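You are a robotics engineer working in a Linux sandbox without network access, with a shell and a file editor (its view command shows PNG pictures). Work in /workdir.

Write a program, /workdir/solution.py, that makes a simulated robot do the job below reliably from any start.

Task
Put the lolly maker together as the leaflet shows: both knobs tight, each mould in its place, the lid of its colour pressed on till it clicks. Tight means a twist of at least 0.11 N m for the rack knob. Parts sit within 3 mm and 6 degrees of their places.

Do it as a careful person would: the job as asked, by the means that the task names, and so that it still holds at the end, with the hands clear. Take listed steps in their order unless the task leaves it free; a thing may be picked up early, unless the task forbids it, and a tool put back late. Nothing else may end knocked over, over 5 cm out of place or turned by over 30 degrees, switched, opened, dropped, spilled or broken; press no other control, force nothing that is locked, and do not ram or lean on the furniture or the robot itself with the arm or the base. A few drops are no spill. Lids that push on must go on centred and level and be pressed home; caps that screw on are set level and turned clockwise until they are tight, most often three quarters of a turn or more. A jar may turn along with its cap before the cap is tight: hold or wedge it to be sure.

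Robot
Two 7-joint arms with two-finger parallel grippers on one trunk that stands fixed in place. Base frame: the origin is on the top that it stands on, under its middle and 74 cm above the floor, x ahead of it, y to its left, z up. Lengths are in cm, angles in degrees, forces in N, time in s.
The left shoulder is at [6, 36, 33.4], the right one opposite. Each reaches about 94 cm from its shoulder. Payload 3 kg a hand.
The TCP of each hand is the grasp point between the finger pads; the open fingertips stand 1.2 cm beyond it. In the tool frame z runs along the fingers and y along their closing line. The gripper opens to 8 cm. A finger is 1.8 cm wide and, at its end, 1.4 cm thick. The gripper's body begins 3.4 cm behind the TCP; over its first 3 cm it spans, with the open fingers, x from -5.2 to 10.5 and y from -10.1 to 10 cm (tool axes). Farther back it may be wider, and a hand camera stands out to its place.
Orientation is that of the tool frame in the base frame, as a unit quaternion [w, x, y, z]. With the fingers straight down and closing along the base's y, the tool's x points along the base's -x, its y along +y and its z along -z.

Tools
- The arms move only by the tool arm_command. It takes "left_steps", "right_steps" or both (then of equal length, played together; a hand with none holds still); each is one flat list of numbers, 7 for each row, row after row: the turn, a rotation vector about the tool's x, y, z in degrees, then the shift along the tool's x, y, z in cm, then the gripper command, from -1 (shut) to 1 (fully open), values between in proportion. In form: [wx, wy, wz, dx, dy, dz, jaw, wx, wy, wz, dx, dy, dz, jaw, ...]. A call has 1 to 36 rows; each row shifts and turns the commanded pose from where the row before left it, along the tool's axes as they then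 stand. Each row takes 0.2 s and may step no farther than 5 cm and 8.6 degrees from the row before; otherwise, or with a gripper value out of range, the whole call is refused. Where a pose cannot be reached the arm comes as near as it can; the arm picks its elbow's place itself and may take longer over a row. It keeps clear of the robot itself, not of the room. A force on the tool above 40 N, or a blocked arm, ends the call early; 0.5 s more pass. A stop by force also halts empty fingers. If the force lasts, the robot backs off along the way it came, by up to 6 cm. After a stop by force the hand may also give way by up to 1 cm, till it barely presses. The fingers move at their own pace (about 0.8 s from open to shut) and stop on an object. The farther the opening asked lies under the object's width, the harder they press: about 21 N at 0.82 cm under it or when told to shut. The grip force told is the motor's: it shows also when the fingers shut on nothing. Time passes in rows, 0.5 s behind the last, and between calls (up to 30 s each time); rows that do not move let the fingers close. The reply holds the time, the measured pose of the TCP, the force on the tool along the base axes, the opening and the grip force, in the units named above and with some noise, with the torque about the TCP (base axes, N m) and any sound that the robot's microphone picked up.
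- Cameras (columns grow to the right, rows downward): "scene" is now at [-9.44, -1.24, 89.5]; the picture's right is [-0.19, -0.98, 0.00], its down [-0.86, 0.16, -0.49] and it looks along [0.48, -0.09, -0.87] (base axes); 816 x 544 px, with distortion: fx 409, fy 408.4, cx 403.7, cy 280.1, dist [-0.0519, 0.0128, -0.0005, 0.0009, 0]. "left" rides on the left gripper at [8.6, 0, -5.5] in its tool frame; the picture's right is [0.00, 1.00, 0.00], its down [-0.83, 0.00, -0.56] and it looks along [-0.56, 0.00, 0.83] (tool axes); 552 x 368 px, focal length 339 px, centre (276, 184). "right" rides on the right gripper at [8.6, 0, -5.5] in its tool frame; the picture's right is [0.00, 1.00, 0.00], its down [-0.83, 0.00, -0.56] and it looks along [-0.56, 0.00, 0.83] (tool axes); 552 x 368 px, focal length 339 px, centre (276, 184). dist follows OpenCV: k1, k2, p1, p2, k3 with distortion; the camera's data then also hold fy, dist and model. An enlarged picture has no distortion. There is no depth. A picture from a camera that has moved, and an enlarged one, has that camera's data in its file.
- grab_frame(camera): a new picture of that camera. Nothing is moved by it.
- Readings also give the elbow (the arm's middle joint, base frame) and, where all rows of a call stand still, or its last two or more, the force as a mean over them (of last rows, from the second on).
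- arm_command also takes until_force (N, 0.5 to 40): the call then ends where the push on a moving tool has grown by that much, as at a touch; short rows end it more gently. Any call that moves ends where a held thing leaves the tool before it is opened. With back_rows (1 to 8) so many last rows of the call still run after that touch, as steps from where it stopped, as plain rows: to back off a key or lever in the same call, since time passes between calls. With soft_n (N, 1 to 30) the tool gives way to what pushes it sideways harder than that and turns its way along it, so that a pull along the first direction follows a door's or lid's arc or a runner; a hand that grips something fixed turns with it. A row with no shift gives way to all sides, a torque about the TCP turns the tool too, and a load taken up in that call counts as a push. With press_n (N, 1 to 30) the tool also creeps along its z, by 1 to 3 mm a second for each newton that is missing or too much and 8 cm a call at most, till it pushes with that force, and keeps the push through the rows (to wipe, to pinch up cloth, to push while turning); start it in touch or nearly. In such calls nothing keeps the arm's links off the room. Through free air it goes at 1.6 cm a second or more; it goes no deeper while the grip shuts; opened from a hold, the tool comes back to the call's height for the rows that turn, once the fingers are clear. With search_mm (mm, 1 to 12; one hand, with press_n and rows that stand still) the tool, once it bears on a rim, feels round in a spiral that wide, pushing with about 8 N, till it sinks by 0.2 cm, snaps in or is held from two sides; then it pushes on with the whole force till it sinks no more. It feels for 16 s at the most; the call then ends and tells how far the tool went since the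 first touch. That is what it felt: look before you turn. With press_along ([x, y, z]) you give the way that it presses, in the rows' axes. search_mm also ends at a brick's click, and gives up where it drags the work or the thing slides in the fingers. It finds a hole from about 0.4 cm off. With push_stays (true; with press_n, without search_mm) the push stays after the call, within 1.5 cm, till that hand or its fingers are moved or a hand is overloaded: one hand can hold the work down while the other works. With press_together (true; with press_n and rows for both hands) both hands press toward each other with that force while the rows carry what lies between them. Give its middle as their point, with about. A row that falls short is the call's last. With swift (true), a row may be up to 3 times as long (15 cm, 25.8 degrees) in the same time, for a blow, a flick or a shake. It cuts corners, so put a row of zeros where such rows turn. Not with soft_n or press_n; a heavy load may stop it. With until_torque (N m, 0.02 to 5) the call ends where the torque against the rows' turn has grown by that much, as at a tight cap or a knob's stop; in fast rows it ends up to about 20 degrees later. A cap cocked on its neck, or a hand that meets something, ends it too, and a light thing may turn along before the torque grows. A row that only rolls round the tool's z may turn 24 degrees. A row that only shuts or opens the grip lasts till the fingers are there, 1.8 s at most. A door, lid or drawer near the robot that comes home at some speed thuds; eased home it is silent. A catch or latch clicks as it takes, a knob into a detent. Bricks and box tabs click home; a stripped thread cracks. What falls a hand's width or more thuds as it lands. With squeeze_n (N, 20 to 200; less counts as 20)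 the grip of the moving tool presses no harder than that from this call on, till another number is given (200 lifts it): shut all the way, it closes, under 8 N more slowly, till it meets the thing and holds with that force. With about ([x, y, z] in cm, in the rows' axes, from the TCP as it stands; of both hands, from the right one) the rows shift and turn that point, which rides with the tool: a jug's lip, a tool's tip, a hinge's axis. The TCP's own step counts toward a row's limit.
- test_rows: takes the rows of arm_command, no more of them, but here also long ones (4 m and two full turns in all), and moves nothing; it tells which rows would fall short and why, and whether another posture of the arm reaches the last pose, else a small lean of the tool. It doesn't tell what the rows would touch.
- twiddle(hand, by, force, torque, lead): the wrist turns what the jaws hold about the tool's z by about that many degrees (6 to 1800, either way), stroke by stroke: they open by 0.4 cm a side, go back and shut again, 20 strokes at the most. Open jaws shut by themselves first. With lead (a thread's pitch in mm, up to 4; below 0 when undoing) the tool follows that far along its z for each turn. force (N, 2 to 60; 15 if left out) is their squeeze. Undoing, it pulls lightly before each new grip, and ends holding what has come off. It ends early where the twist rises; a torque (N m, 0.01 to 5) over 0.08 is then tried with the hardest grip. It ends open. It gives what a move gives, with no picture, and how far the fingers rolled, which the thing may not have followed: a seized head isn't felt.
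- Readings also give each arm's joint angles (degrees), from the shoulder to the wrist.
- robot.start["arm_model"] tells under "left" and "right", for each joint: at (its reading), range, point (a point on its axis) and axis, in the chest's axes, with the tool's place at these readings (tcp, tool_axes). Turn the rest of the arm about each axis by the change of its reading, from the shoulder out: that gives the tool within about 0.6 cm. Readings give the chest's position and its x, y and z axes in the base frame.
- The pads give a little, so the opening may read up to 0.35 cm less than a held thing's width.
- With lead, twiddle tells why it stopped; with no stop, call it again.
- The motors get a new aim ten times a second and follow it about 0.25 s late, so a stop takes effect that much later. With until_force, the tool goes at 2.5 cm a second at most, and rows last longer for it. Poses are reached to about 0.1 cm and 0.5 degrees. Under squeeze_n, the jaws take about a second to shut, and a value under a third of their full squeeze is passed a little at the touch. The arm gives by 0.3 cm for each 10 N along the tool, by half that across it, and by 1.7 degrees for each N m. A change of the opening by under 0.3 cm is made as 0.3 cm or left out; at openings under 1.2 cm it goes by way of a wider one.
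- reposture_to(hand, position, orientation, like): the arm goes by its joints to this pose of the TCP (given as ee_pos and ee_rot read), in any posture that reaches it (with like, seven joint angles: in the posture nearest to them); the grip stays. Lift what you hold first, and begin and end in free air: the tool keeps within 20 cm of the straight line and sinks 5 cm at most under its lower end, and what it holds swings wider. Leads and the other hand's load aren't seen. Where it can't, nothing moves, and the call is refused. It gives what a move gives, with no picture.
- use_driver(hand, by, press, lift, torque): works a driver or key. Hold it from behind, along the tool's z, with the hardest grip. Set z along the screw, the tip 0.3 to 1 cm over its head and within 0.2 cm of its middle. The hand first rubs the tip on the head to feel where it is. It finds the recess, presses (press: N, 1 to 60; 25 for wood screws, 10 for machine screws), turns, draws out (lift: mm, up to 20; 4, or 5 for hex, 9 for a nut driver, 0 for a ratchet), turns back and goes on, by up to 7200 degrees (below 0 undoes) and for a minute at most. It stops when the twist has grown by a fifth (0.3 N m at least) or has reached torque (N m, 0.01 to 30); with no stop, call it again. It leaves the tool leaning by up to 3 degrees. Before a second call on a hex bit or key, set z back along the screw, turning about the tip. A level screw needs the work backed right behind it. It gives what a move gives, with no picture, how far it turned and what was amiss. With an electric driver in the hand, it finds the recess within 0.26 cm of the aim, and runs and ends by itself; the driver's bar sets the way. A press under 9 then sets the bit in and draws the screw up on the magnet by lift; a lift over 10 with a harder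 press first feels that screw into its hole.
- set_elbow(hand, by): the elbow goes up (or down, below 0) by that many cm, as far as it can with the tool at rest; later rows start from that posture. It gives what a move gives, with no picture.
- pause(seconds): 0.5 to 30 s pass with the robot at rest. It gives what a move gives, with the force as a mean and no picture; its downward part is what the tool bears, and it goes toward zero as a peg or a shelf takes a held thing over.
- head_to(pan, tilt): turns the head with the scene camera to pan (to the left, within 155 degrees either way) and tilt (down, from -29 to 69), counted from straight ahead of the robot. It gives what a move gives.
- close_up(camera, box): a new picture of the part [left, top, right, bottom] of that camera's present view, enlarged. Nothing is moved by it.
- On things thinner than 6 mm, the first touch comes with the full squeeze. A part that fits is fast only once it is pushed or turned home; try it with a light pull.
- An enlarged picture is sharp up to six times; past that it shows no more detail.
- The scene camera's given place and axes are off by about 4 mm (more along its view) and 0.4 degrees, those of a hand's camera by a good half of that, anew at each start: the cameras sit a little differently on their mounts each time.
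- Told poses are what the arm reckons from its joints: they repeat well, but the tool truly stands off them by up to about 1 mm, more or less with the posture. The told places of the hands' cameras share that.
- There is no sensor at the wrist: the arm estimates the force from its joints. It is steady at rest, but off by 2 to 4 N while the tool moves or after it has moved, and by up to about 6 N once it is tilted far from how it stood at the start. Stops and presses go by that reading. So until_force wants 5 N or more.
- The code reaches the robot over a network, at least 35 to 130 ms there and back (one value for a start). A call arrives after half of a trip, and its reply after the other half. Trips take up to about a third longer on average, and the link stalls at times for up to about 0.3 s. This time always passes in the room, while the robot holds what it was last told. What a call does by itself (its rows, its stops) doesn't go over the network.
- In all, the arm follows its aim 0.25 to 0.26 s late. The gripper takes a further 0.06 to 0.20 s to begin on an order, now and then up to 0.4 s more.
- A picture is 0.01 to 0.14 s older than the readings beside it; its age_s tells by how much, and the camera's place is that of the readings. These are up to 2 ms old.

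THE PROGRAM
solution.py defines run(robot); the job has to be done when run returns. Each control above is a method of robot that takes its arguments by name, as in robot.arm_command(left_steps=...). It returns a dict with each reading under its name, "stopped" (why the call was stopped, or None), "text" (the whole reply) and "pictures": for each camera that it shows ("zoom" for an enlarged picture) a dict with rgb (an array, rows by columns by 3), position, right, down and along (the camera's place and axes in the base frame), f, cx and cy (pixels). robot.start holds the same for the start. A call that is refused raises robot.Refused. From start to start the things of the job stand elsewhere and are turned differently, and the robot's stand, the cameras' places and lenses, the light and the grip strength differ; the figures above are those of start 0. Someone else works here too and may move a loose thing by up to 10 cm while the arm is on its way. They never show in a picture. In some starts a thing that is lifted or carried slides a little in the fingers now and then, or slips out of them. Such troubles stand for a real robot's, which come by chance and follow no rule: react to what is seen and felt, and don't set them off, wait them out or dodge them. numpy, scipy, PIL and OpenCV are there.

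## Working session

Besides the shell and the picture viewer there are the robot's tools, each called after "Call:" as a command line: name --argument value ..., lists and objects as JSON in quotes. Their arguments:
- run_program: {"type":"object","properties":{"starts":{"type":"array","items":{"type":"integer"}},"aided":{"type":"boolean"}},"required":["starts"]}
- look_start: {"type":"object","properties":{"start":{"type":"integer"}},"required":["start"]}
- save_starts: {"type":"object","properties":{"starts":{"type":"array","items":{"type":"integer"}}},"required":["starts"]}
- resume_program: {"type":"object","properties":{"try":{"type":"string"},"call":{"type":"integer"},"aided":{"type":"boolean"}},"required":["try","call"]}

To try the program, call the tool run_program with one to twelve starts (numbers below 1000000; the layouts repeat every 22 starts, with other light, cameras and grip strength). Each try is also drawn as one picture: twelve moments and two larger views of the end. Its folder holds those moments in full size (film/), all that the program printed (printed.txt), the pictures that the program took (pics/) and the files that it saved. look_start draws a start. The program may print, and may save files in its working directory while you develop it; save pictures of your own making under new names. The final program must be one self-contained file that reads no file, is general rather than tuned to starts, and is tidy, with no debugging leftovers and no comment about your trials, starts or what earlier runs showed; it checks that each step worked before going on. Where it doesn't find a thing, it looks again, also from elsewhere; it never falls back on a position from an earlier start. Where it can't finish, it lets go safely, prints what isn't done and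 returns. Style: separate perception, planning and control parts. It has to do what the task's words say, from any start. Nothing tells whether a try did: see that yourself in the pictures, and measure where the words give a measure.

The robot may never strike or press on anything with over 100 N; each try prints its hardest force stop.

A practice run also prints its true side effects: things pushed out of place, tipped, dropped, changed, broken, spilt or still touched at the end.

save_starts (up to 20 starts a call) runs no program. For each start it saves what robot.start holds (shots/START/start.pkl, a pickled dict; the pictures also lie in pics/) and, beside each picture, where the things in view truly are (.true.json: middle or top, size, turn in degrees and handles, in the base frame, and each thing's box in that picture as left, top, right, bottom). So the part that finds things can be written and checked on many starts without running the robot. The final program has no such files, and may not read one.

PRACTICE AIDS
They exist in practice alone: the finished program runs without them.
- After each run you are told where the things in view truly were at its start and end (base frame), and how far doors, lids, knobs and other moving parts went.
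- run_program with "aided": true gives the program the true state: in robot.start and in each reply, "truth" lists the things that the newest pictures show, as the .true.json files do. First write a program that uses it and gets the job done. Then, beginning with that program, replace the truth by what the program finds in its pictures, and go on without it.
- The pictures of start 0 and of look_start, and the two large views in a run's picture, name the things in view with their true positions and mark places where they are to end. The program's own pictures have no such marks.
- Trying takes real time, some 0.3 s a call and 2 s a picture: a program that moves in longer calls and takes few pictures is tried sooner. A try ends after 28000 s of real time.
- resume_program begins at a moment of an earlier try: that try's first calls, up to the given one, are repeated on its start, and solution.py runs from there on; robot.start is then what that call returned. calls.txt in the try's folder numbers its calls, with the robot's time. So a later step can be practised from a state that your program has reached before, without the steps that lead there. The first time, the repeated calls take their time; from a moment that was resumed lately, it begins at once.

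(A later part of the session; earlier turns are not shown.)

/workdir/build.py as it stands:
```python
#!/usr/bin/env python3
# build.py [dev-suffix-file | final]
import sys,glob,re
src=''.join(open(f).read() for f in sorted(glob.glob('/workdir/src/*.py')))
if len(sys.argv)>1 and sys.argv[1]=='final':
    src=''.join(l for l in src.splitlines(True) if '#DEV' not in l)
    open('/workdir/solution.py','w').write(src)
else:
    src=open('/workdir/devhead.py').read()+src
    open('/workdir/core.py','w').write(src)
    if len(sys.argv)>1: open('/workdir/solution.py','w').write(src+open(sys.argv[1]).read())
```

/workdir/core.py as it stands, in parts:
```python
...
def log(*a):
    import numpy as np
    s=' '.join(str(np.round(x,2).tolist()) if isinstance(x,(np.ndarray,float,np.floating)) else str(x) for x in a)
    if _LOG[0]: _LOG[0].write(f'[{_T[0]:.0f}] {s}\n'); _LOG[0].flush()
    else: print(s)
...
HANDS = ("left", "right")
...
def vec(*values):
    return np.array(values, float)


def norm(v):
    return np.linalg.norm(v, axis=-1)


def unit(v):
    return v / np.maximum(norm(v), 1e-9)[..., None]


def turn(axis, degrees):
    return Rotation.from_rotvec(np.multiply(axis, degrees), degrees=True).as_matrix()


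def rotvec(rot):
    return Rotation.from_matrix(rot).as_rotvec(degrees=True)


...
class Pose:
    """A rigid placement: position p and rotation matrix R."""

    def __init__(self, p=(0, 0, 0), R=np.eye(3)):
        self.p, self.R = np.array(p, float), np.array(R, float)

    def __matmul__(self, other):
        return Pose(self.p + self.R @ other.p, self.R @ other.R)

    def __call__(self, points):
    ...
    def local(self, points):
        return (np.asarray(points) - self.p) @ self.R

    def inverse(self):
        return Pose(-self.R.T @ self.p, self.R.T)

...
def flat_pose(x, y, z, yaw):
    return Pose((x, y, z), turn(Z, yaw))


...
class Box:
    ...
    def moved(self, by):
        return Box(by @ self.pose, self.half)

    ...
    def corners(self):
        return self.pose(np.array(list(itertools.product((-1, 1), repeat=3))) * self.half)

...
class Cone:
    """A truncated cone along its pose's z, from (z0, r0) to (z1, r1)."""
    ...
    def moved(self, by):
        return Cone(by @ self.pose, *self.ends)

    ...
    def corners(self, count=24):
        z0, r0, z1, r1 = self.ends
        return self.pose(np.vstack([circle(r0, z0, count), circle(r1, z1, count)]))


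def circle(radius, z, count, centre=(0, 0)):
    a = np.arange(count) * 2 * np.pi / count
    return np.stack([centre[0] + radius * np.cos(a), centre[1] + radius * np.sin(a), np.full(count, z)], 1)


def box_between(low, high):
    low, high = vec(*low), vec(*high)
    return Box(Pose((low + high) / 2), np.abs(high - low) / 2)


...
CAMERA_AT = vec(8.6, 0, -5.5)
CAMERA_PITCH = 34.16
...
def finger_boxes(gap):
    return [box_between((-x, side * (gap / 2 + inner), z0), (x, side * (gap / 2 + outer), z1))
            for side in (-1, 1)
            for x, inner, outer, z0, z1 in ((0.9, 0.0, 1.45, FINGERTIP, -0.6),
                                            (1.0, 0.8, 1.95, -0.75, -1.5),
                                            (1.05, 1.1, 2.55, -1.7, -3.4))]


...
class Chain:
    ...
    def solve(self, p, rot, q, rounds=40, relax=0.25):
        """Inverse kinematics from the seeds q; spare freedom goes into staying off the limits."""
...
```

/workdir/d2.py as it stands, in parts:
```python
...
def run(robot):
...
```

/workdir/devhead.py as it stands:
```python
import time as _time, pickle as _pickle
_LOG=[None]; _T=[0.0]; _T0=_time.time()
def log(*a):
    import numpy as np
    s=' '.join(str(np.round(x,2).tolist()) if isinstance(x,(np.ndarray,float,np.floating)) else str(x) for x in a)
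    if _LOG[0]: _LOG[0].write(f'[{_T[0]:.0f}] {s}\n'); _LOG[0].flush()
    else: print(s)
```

View /workdir/v/a.png

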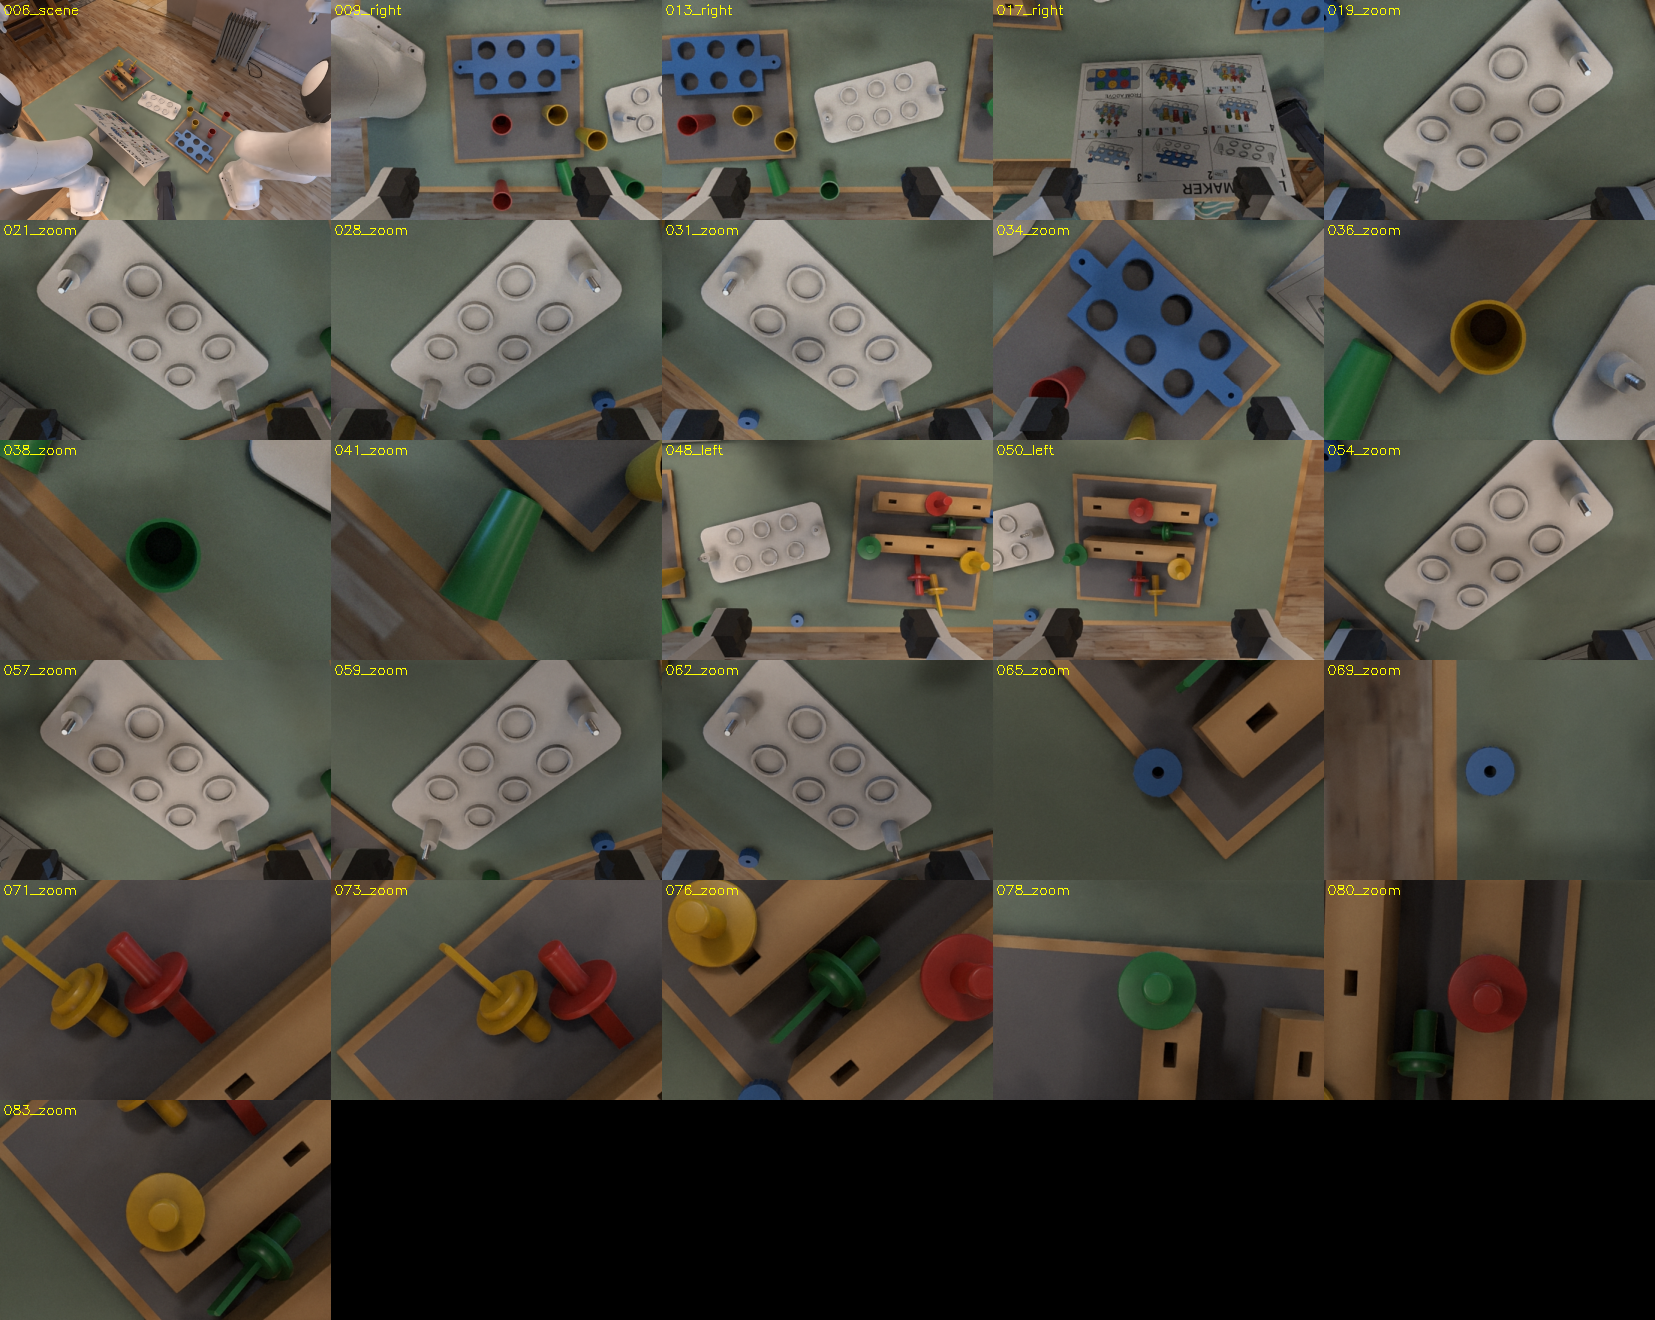

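```bash
cd /workdir; cat > src/05_things.py <<'E'


# The things of the job, each in its own frame.
HOME = Pose()
COLOURS = ("red", "yellow", "green")
PLATE_TOP, POST_TOP, STUD_TOP, RACK_THICK = 0.6, 3.8, 6.0, 0.8
RACK_TOP = POST_TOP + RACK_THICK
STUDS = [(-10.8, 0.0), (10.8, 0.0)]
SEATS = [(x, y) for y in (2.9, -2.9) for x in (-5.6, 0.0, 5.6)]
BORE = 1.65
MOULD_HEIGHT, KNOB_HEIGHT, HANDLE_TOP, STICK_END = 6.6, 1.5, 3.4, -4.8
TRAY_TOP, HOLDER_TOP = 0.8, 5.6
LEAFLET_SIZE, LEAFLET_LEAN = (42.0, 29.7), 30.0
LEAFLET_FACE = Pose((0, 0, 0.5), turn(X, 90 - LEAFLET_LEAN))


def upright_at(x, y):
    return Pose((x, y, 0))


SOLIDS = {
    "mould": [Cone(HOME, 0, 1.3, MOULD_HEIGHT, 1.75)],
    "lid": [Cone(HOME, 0.4, 0.73, HANDLE_TOP, 0.73), Cone(HOME, 0, 2.1, 0.4, 2.1), Cone(HOME, -0.6, 1.42, 0, 1.52),
            box_between((-0.5, -0.2, STICK_END), (0.5, 0.2, -0.6))],
    "knob": [Cone(HOME, 0, 1.31, KNOB_HEIGHT, 1.31)],
    "rack": [box_between((-8.4, -5.4, 0), (8.4, 5.4, RACK_THICK)), box_between((-10.8, -1.2, 0), (10.8, 1.2, RACK_THICK)),
             *(Cone(upright_at(*at), 0, 1.3, RACK_THICK, 1.3) for at in STUDS)],
    "stand": [box_between((-12.5, -5.8, 0), (12.5, 5.8, PLATE_TOP)),
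              *(Cone(upright_at(*at), PLATE_TOP, 1.1, POST_TOP, 0.9) for at in STUDS),
              *(Cone(upright_at(*at), POST_TOP, 0.3, STUD_TOP, 0.3) for at in STUDS)],
    "tray": [box_between((-13.0, -12.6, 0), (13.0, 12.6, TRAY_TOP))],
    "holders": [box_between((-10.0, y - 1.6, TRAY_TOP), (10.0, y + 1.6, HOLDER_TOP)) for y in (-3.75, 3.75)],
    "leaflet": [box_between((-21.0, 0, -0.4), (21.0, 29.7, 0)).moved(LEAFLET_FACE),
                box_between((-21.0, 0, 0), (21.0, 17.0, 0.5)), box_between((-15.0, 8.0, 0), (15.0, 15.0, 12.0))],
}
MIDDLE = {"mould": MOULD_HEIGHT / 2, "lid": -0.7, "knob": KNOB_HEIGHT / 2}


@dataclass(eq=False)
class Thing:
    kind: str
    colour: str
    pose: Pose

    @property
    def solids(self):
        return [solid.moved(self.pose) for solid in SOLIDS[self.kind]]

    @property
    def centre(self):
        return self.pose((0, 0, MIDDLE.get(self.kind, 0)))

    def at(self, pose):
        return Thing(self.kind, self.colour, pose)

    def __str__(self):
        return f"{self.colour} {self.kind}" if self.colour in COLOURS else self.kind


def solids_of(things):
    return [solid for thing in things for solid in thing.solids]
E
cat > src/10_views.py <<'E'


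# ======================================================================
# Perception: pictures and outlines
# ======================================================================

CAMERA_IN_TOOL = Pose(CAMERA_AT, turn(Y, -CAMERA_PITCH) @ turn(Z, 90))
TABLE_TINT = vec(0.885, 1.0, 0.865)


def ramp(value, start, end):
    return np.clip((value - start) / (end - start), 0, 1)


def to_hsv(rgb):
    hue, sat, val = cv2.split(cv2.cvtColor(rgb, cv2.COLOR_RGB2HSV))
    return np.where(hue > 300, hue - 360, hue), sat, val


def table_tint(rgb):
    """The median colour of the table's green in a picture, or None if little of it shows."""
    small = cv2.resize(rgb, None, fx=0.25, fy=0.25, interpolation=cv2.INTER_AREA).astype(np.float32) / 255
    hue, sat, val = to_hsv(small)
    table = (hue > 70) & (hue < 175) & (sat > 0.07) & (sat < 0.25) & (val > 0.2)
    return np.median(small[table] / small[table][:, 1:2], 0) if table.mean() > 0.08 else None


def colour_maps(rgb):
    """How surely each pixel of a white-balanced picture belongs to each material."""
    smooth = cv2.GaussianBlur(rgb, (0, 0), 0.8)
    hue, sat, val = to_hsv(smooth)
    lit = ramp(val, 0.025, 0.06)

    def band(low, high, soft):
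        return ramp(hue, low - soft, low + soft) * ramp(hue, high + soft, high - soft) * lit

    yellow = band(30, 62, 2) * ramp(hue + 14 * sat, 42.5, 46.5) * ramp(sat, 0.3, 0.45)
    table = band(62, 185, 12) * ramp(sat, 0.04, 0.08) * ramp(sat, 0.34, 0.24)
    level = np.median(val[table > 0.7]) if (table > 0.7).mean() > 0.03 else np.median(val)
    maps = {"red": band(-25, 14, 3) * ramp(sat, 0.3, 0.5),
            "yellow": yellow,
            "green": band(105, 175, 8) * ramp(sat, 0.24, 0.4),
            "blue": band(195, 245, 6) * ramp(sat, 0.28, 0.46),
            "wood": band(17, 42, 3) * ramp(sat, 0.2, 0.34) * (1 - yellow),
            "table": table,
            "pale": ramp(sat, 0.24, 0.16) * (1 - table),
            "bright": np.log(val + 0.03) / 0.45}
    maps["white"] = ramp(sat, 0.24, 0.16) * ramp(smooth[..., 0] / level, 0.95, 1.15)
    maps["board"] = 1 - table
    return {name: value.astype(np.float32) for name, value in maps.items()}


def sample(image, uv):
    uv = uv.astype(np.float32)
    return cv2.remap(image, uv[..., 0], uv[..., 1], cv2.INTER_LINEAR, borderMode=cv2.BORDER_REPLICATE)


@dataclass
class Camera:
    """What has been learnt about one camera in this run."""
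    name: str
    slack: float
    mount: Pose = field(default_factory=Pose)
    tint: np.ndarray = field(default_factory=TABLE_TINT.copy)


class View:
    """One picture, with its camera's place and its colour maps."""

    def __init__(self, picture, camera, gap=None):
        self.camera = camera
        self.told = Pose(picture["position"], Rotation.from_matrix(
            np.transpose([picture["right"], picture["down"], picture["along"]])).as_matrix())
        self.f, self.middle = picture["f"], vec(picture["cx"], picture["cy"])
        rgb = picture["rgb"]
        if picture.get("dist") is not None:
            lens = np.array([[self.f, 0, picture["cx"]], [0, picture["fy"], picture["cy"]], [0, 0, 1]])
            plain = np.array([[self.f, 0, picture["cx"]], [0, self.f, picture["cy"]], [0, 0, 1]])
            rgb = cv2.undistort(rgb, lens, np.array(picture["dist"]), None, plain)
        tint = table_tint(rgb) if self.f < 700 else None
        if tint is not None:
            camera.tint = tint
        self.rgb = (rgb * (TABLE_TINT / camera.tint / 255)).astype(np.float32)
        self.maps = colour_maps(self.rgb)
        self.open = np.ones(rgb.shape[:2], np.uint8)
        if gap is not None:
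            for box in finger_boxes(gap):
                self.paint(self.open, Box(self.tool @ box.pose, box.half + 0.3).corners(), 0)

    @property
    def pose(self):
        return self.told @ self.camera.mount

    @property
    def tool(self):
        return self.told @ CAMERA_IN_TOOL.inverse()

    def project(self, points):
        q = self.pose.local(points)
        return self.middle + self.f * q[..., :2] / np.maximum(q[..., 2:], 0.5) - 0.5

    def scale(self, point):
        """Pixels to the centimetre at a point."""
        return self.f / max(self.pose.local(point)[2], 1.0)

    def shows(self, uv):
        height, width = self.open.shape
        u, v = np.rint(uv[..., 0]).astype(int), np.rint(uv[..., 1]).astype(int)
        inside = (u > 1) & (u < width - 2) & (v > 1) & (v < height - 2)
        return inside & (self.open[v.clip(0, height - 1), u.clip(0, width - 1)] > 0)

    def paint(self, image, corners, value):
        hull = cv2.convexHull(np.rint(self.project(corners).clip(-4000, 4000) * 8).astype(np.int32))
        cv2.fillConvexPoly(image, hull, value, shift=3)

    def silhouette(self, solids):
        image = np.zeros(self.open.shape, np.uint8)
        for solid in solids:
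            self.paint(image, solid.corners(), 1)
        return image


def hidden_by(solids, points, eye):
    """Which points the eye cannot see for the boxes round the solids."""
    hidden = np.zeros(len(points), bool)
    middle = points.mean(0)
    spread, sight = norm(points - middle).max(), unit(eye - middle)
    for solid in solids:
        if norm(np.cross(solid.pose.p - middle, sight)) > solid.reach + spread:
            continue
        if isinstance(solid, Cone):
            z0, r0, z1, r1 = solid.ends
            radius = 0.93 * max(r0, r1)
            solid = Box(solid.pose @ Pose((0, 0, (z0 + z1) / 2)), (radius, radius, (z1 - z0) / 2))
        start = solid.pose.local(points)
        way = unit(solid.pose.local(eye) - start) + 1e-9
        a, b = (-solid.half - start) / way, (solid.half - start) / way
        hidden |= np.maximum(np.minimum(a, b).max(1), 0.25) < np.maximum(a, b).min(1)
    return hidden


class Hull:
    """The convex outline of some corners in a view."""

    def __init__(self, view, corners):
        uv = view.project(corners)
        order = cv2.convexHull(uv.astype(np.float32), returnPoints=False)[:, 0]
        self.corners, self.uv = corners[np.append(order, order[0])], uv[np.append(order, order[0])]
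        edges = np.diff(self.uv, axis=0)
        self.normals = unit(np.stack([edges[:, 1], -edges[:, 0]], 1))
        self.along = np.append(0, np.cumsum(norm(edges)))

    def points(self, spacing):
        at = np.arange(spacing / 2, max(self.along[-1], spacing), spacing)
        edge = (np.searchsorted(self.along, at) - 1).clip(0, len(self.normals) - 1)
        return np.stack([np.interp(at, self.along, c) for c in self.corners.T], 1), self.normals[edge]

    def holds(self, uv):
        return (uv @ self.normals.T < (self.uv[:-1] * self.normals).sum(1)).all(1)


def plate_corners():
    radius = 1.8
    return np.vstack([circle(radius, PLATE_TOP, 32, (x * (12.5 - radius), y * (5.8 - radius)))
                      for x in (-1, 1) for y in (-1, 1)])


FIGURES = {kind: [solid.corners() for solid in solids] for kind, solids in SOLIDS.items()}
FIGURES.update(stand=[plate_corners()], leaflet=FIGURES["leaflet"][:1])
OPENINGS = {"rack": [(circle(BORE, 0, 32, at), circle(BORE, RACK_THICK - 0.12, 32, at)) for at in SEATS]}


def outline(thing, view):
    """Points on the thing's silhouette and the outward directions there."""
    hulls = [Hull(view, thing.pose(corners)) for corners in FIGURES[thing.kind]]
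    spacing = max(2.5, 0.12 * view.scale(thing.centre), hulls[0].along[-1] / 200)
    found = []
    for hull in hulls:
        points, normals = hull.points(spacing)
        outside = view.project(points) + 1.5 * normals
        keep = ~np.any([other.holds(outside) for other in hulls], 0)
        found.append((points[keep], normals[keep]))
    for rims in OPENINGS.get(thing.kind, ()):
        for rim, facing in itertools.permutations([Hull(view, thing.pose(corners)) for corners in rims]):
            points, normals = rim.points(spacing)
            keep = facing.holds(view.project(points))
            found.append((points[keep], -normals[keep]))
    return np.vstack([points for points, _ in found]), np.vstack([normals for _, normals in found])


def find_edges(view, material, uv, normals, reach):
    """How far along each normal the material really ends (pixels), and whether it does."""
    step = max(0.75, reach / 12)
    count = int(reach / step) + 4
    offsets = (np.arange(-count, count) + 0.5) * step
    profile = sample(view.maps[material], uv[:, None] + offsets[:, None] * normals[:, None])
    total = np.pad(np.cumsum(profile, 1), ((0, 0), (1, 0)))
    fall = np.minimum((2 * total[:, 3:-3] - total[:, :-6] - total[:, 6:]) / 3, 1.5)
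    places = np.arange(3 - count, count - 2) * step
    best = (fall * (1 - 0.45 * np.abs(places) / reach)).argmax(1)
    near = places[best][:, None] + np.arange(-3, 4) * 0.7
    change = norm(np.diff(sample(view.rgb, uv[:, None] + near[..., None] * normals[:, None]), axis=1)) ** 3 + 1e-12
    return (change * (near[:, 1:] - 0.35)).sum(1) / change.sum(1), fall[np.arange(len(uv)), best] > 0.35


@dataclass
class Fit:
    thing: Thing
    support: float
    seen: float

    @property
    def good(self):
        return self.support > 0.6 and self.seen > 0.2


FREE, LEVEL, RESTING = (3, 3, 3, 40, 40, 40), (3, 3, 1, 0.01, 0.01, 40), (3, 3, 0.02, 0.01, 0.01, 40)
MATERIAL = {"stand": "bright", "tray": "board", "leaflet": "board", "holders": "wood"}


def fit(thing, views, freedom=FREE, reaches=(0.8, 0.5, 0.3, 0.2, 0.12), around=(), learn=None):
    """Moves a model until its outline lies on the edges in the views.

    freedom is the doubt about its start (cm along, degrees about the base axes). Each view may be
    off by its camera's slack; with learn, that camera's place on its mount is solved for as well.
    """
    first, material = thing, MATERIAL.get(thing.kind, thing.colour)
    doubt = np.concatenate([freedom[:3], np.radians(freedom[3:]), [0.25] * 3, [np.radians(0.25)] * 3,
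                            np.repeat([0.03 if learn else view.camera.slack for view in views], 2)])
    state, support, seen = np.zeros(len(doubt)), 0.0, 0.0
    for reach in reaches:
        rows, misses, scales, counts = [], [], [], np.zeros(2)
        for k, view in enumerate(views):
            points, normals = outline(thing, view)
            scale, eye = view.scale(thing.centre), view.pose
            uv = view.project(points) + state[12 + 2 * k:14 + 2 * k] * scale
            visible = view.shows(uv) & ~hidden_by(around, points, eye.p)
            counts += visible.sum(), len(points)
            if not visible.any():
                continue
            offset, found = find_edges(view, material, uv[visible], normals[visible], max(2.5, reach * scale))
            points, normals = points[visible][found], normals[visible][found]
            q = eye.local(points)
            slope = view.f / q[:, 2:] * np.column_stack([normals, -(normals * q[:, :2]).sum(1) / q[:, 2]])
            row = np.zeros((len(q), len(state)))
            row[:, :3] = slope @ eye.R.T
            row[:, 3:6] = np.cross(points - thing.centre, row[:, :3])
            if view.camera is learn:
                row[:, 6:12] = -np.hstack([slope, np.cross(q, slope)])
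            row[:, 12 + 2 * k:14 + 2 * k] = normals * scale
            rows.append(row)
            misses.append(offset[found])
            scales.append(np.full(len(q), scale))
        if sum(map(len, rows)) < 8:
            return Fit(first, 0.0, counts[0] / max(counts[1], 1))
        rows, misses, scales = np.vstack(rows), np.concatenate(misses), np.concatenate(scales)
        step = np.zeros(len(state))
        for width in (0.6, 0.3, 0.2):
            tolerance = np.maximum(0.8, width * reach * scales)
            weight = 1 / (1 + ((misses - rows @ step) / tolerance) ** 2) ** 2 / (2 * tolerance) ** 2
            step = np.linalg.solve(rows.T @ (weight[:, None] * rows) + np.diag(doubt ** -2.0),
                                   rows.T @ (weight * misses) - state / doubt ** 2)
        state += step
        spin = turn(step[3:6], np.degrees(1))
        thing = thing.at(Pose(thing.centre + step[:3] + spin @ (thing.pose.p - thing.centre), spin @ thing.pose.R))
        if learn:
            learn.mount = learn.mount @ Pose(step[6:9], turn(step[9:12], np.degrees(1)))
        support = (np.abs(misses - rows @ step) < np.maximum(1.3, 0.06 * scales)).sum() / counts[0]
        seen = counts[0] / counts[1]
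    return Fit(thing, support, seen)
E
cat > off.py <<'E'
from core import *
import pickle,glob,time
np.set_printoptions(linewidth=200,suppress=True,precision=2)
def load(run):
    d=pickle.load(open(run+'/data.pkl','rb'))
    cams={'scene':Camera('scene',.6),'left':Camera('left',.25),'right':Camera('right',.25)}
    V={k:View(p,cams[p['cam']],None if p['cam']=='scene' else 8.0) for k,p in d.items() if k!='truth'}
    return d['truth'],V,cams
def draw(view,things,gain=1.3):
    im=np.clip(view.rgb*255*gain,0,255).astype(np.uint8).copy()
    for t in things:
        P,n=outline(t,view)
        for u,v in view.project(P):
            if 0<=u<im.shape[1]-1 and 0<=v<im.shape[0]-1: im[int(round(v)),int(round(u))]=(255,255,255) if t.kind not in('stand','leaflet') else (255,0,255)
    return im
def classes(v):
    m=v.maps; c=lambda k,col:m[k][...,None]*np.array(col)
    im=c('red',(255,0,0))+c('yellow',(255,255,0))+c('green',(0,255,0))+c('blue',(0,80,255))+c('wood',(120,70,30))+c('table',(30,70,60))+c('white',(200,200,200))
    return (np.clip(im,0,255)*v.open[...,None]).astype(np.uint8)
def save(name,ims,cols=3,sc=1):
    ims=[cv2.resize(i,(int(552*sc),int(368*sc)),interpolation=cv2.INTER_AREA) for i in ims]
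    while len(ims)%cols: ims.append(ims[0]*0)
    cv2.imwrite(name,np.vstack([np.hstack(ims[i:i+cols]) for i in range(0,len(ims),cols)])[...,::-1])
E
./build.py; cat > t2.py <<'E'
from off import *
T,V,cams=load('runs/010_start13')
S=Thing('stand','white',flat_pose(48.8,1.4,0,59))
for h in HANDS:
    vs=[V[k] for k in V if k.startswith('cal_'+h)]
    for v in vs:
        f=fit(S,[v],RESTING); print('  single',f.thing.pose.p,f.thing.pose.yaw,f.support)
    t=time.time(); f=fit(S,vs,(3,3,.1,.05,.05,40),(0.8,.5,.3,.2,.12,.1,.1),learn=cams[h]); print(h,f.thing.pose.p,f.thing.pose.yaw,f.support,f.seen,cams[h].mount.p,rotvec(cams[h].mount.R),time.time()-t)
    cams[h].slack=.01
    for v in vs:
        g=fit(f.thing,[v],RESTING); print('  single',g.thing.pose.p,g.thing.pose.yaw,g.support)
ims=[draw(vs[0],[f.thing])]
f=fit(Thing('rack','blue',flat_pose(21.4,-15.6,1.8,48)),[V['look1']],LEVEL); print(f.thing.pose.p,f.thing.pose.yaw,f.support); ims.append(draw(V['look1'],[f.thing]))
ims+=[classes(V[k]) for k in ('survey25','survey70','look10','look12','look13','look5','scene')]
save('v/a.png',ims)
E
python3 t2.py
```

```text
  single [48.83  1.89 -0.  ] 58.93105417791226 0.9685863874345549
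  single [48.33  1.42 -0.  ] 58.74093730154297 0.9682539682539683
  single [48.9   0.91 -0.  ] 58.96136043578386 0.968421052631579
  single [49.38  1.36 -0.  ] 58.73376804126604 0.9633507853403142
left [48.82  1.41 -0.02] 58.950970298707254 0.9669749009247027 0.94625 [ 0.09 -0.2  -0.33] [ 0.04 -0.09 -0.1 ] 0.023668766021728516
  single [48.83  1.4  -0.02] 58.933250064278056 0.968421052631579
  single [48.8   1.4  -0.02] 58.966599235397645 0.9682539682539683
  single [48.81  1.42 -0.03] 58.87708833467969 0.9682539682539683
  single [48.82  1.41 -0.03] 59.01484835436915 0.9631578947368421
  single [48.81  1.59 -0.  ] 59.320050009406984 0.9682539682539683
  single [48.78  1.52  0.  ] 59.363695889430296 0.9679144385026738
  single [48.92  1.4  -0.  ] 59.32107298739487 0.9679144385026738
  single [48.94  1.5  -0.  ] 59.284344651999334 0.9682539682539683
right [48.83  1.53 -0.  ] 59.2100507373 0.9680851063829787 0.94 [ 0.02 -0.06 -0.05] [0.16 0.17 0.1 ] 0.023891687393188477
  single [48.84  1.53  0.01] 59.20728501382617 0.9682539682539683
  single [48.82  1.53  0.01] 59.227447343589176 0.9679144385026738
  single [48.84  1.53 -0.01] 59.15649155777236 0.9625668449197861
  single [48.82  1.53 -0.01] 59.23170449645915 0.9682539682539683
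[ 21.32 -15.5    1.63] 47.898939441687105 0.8731501057082452
```

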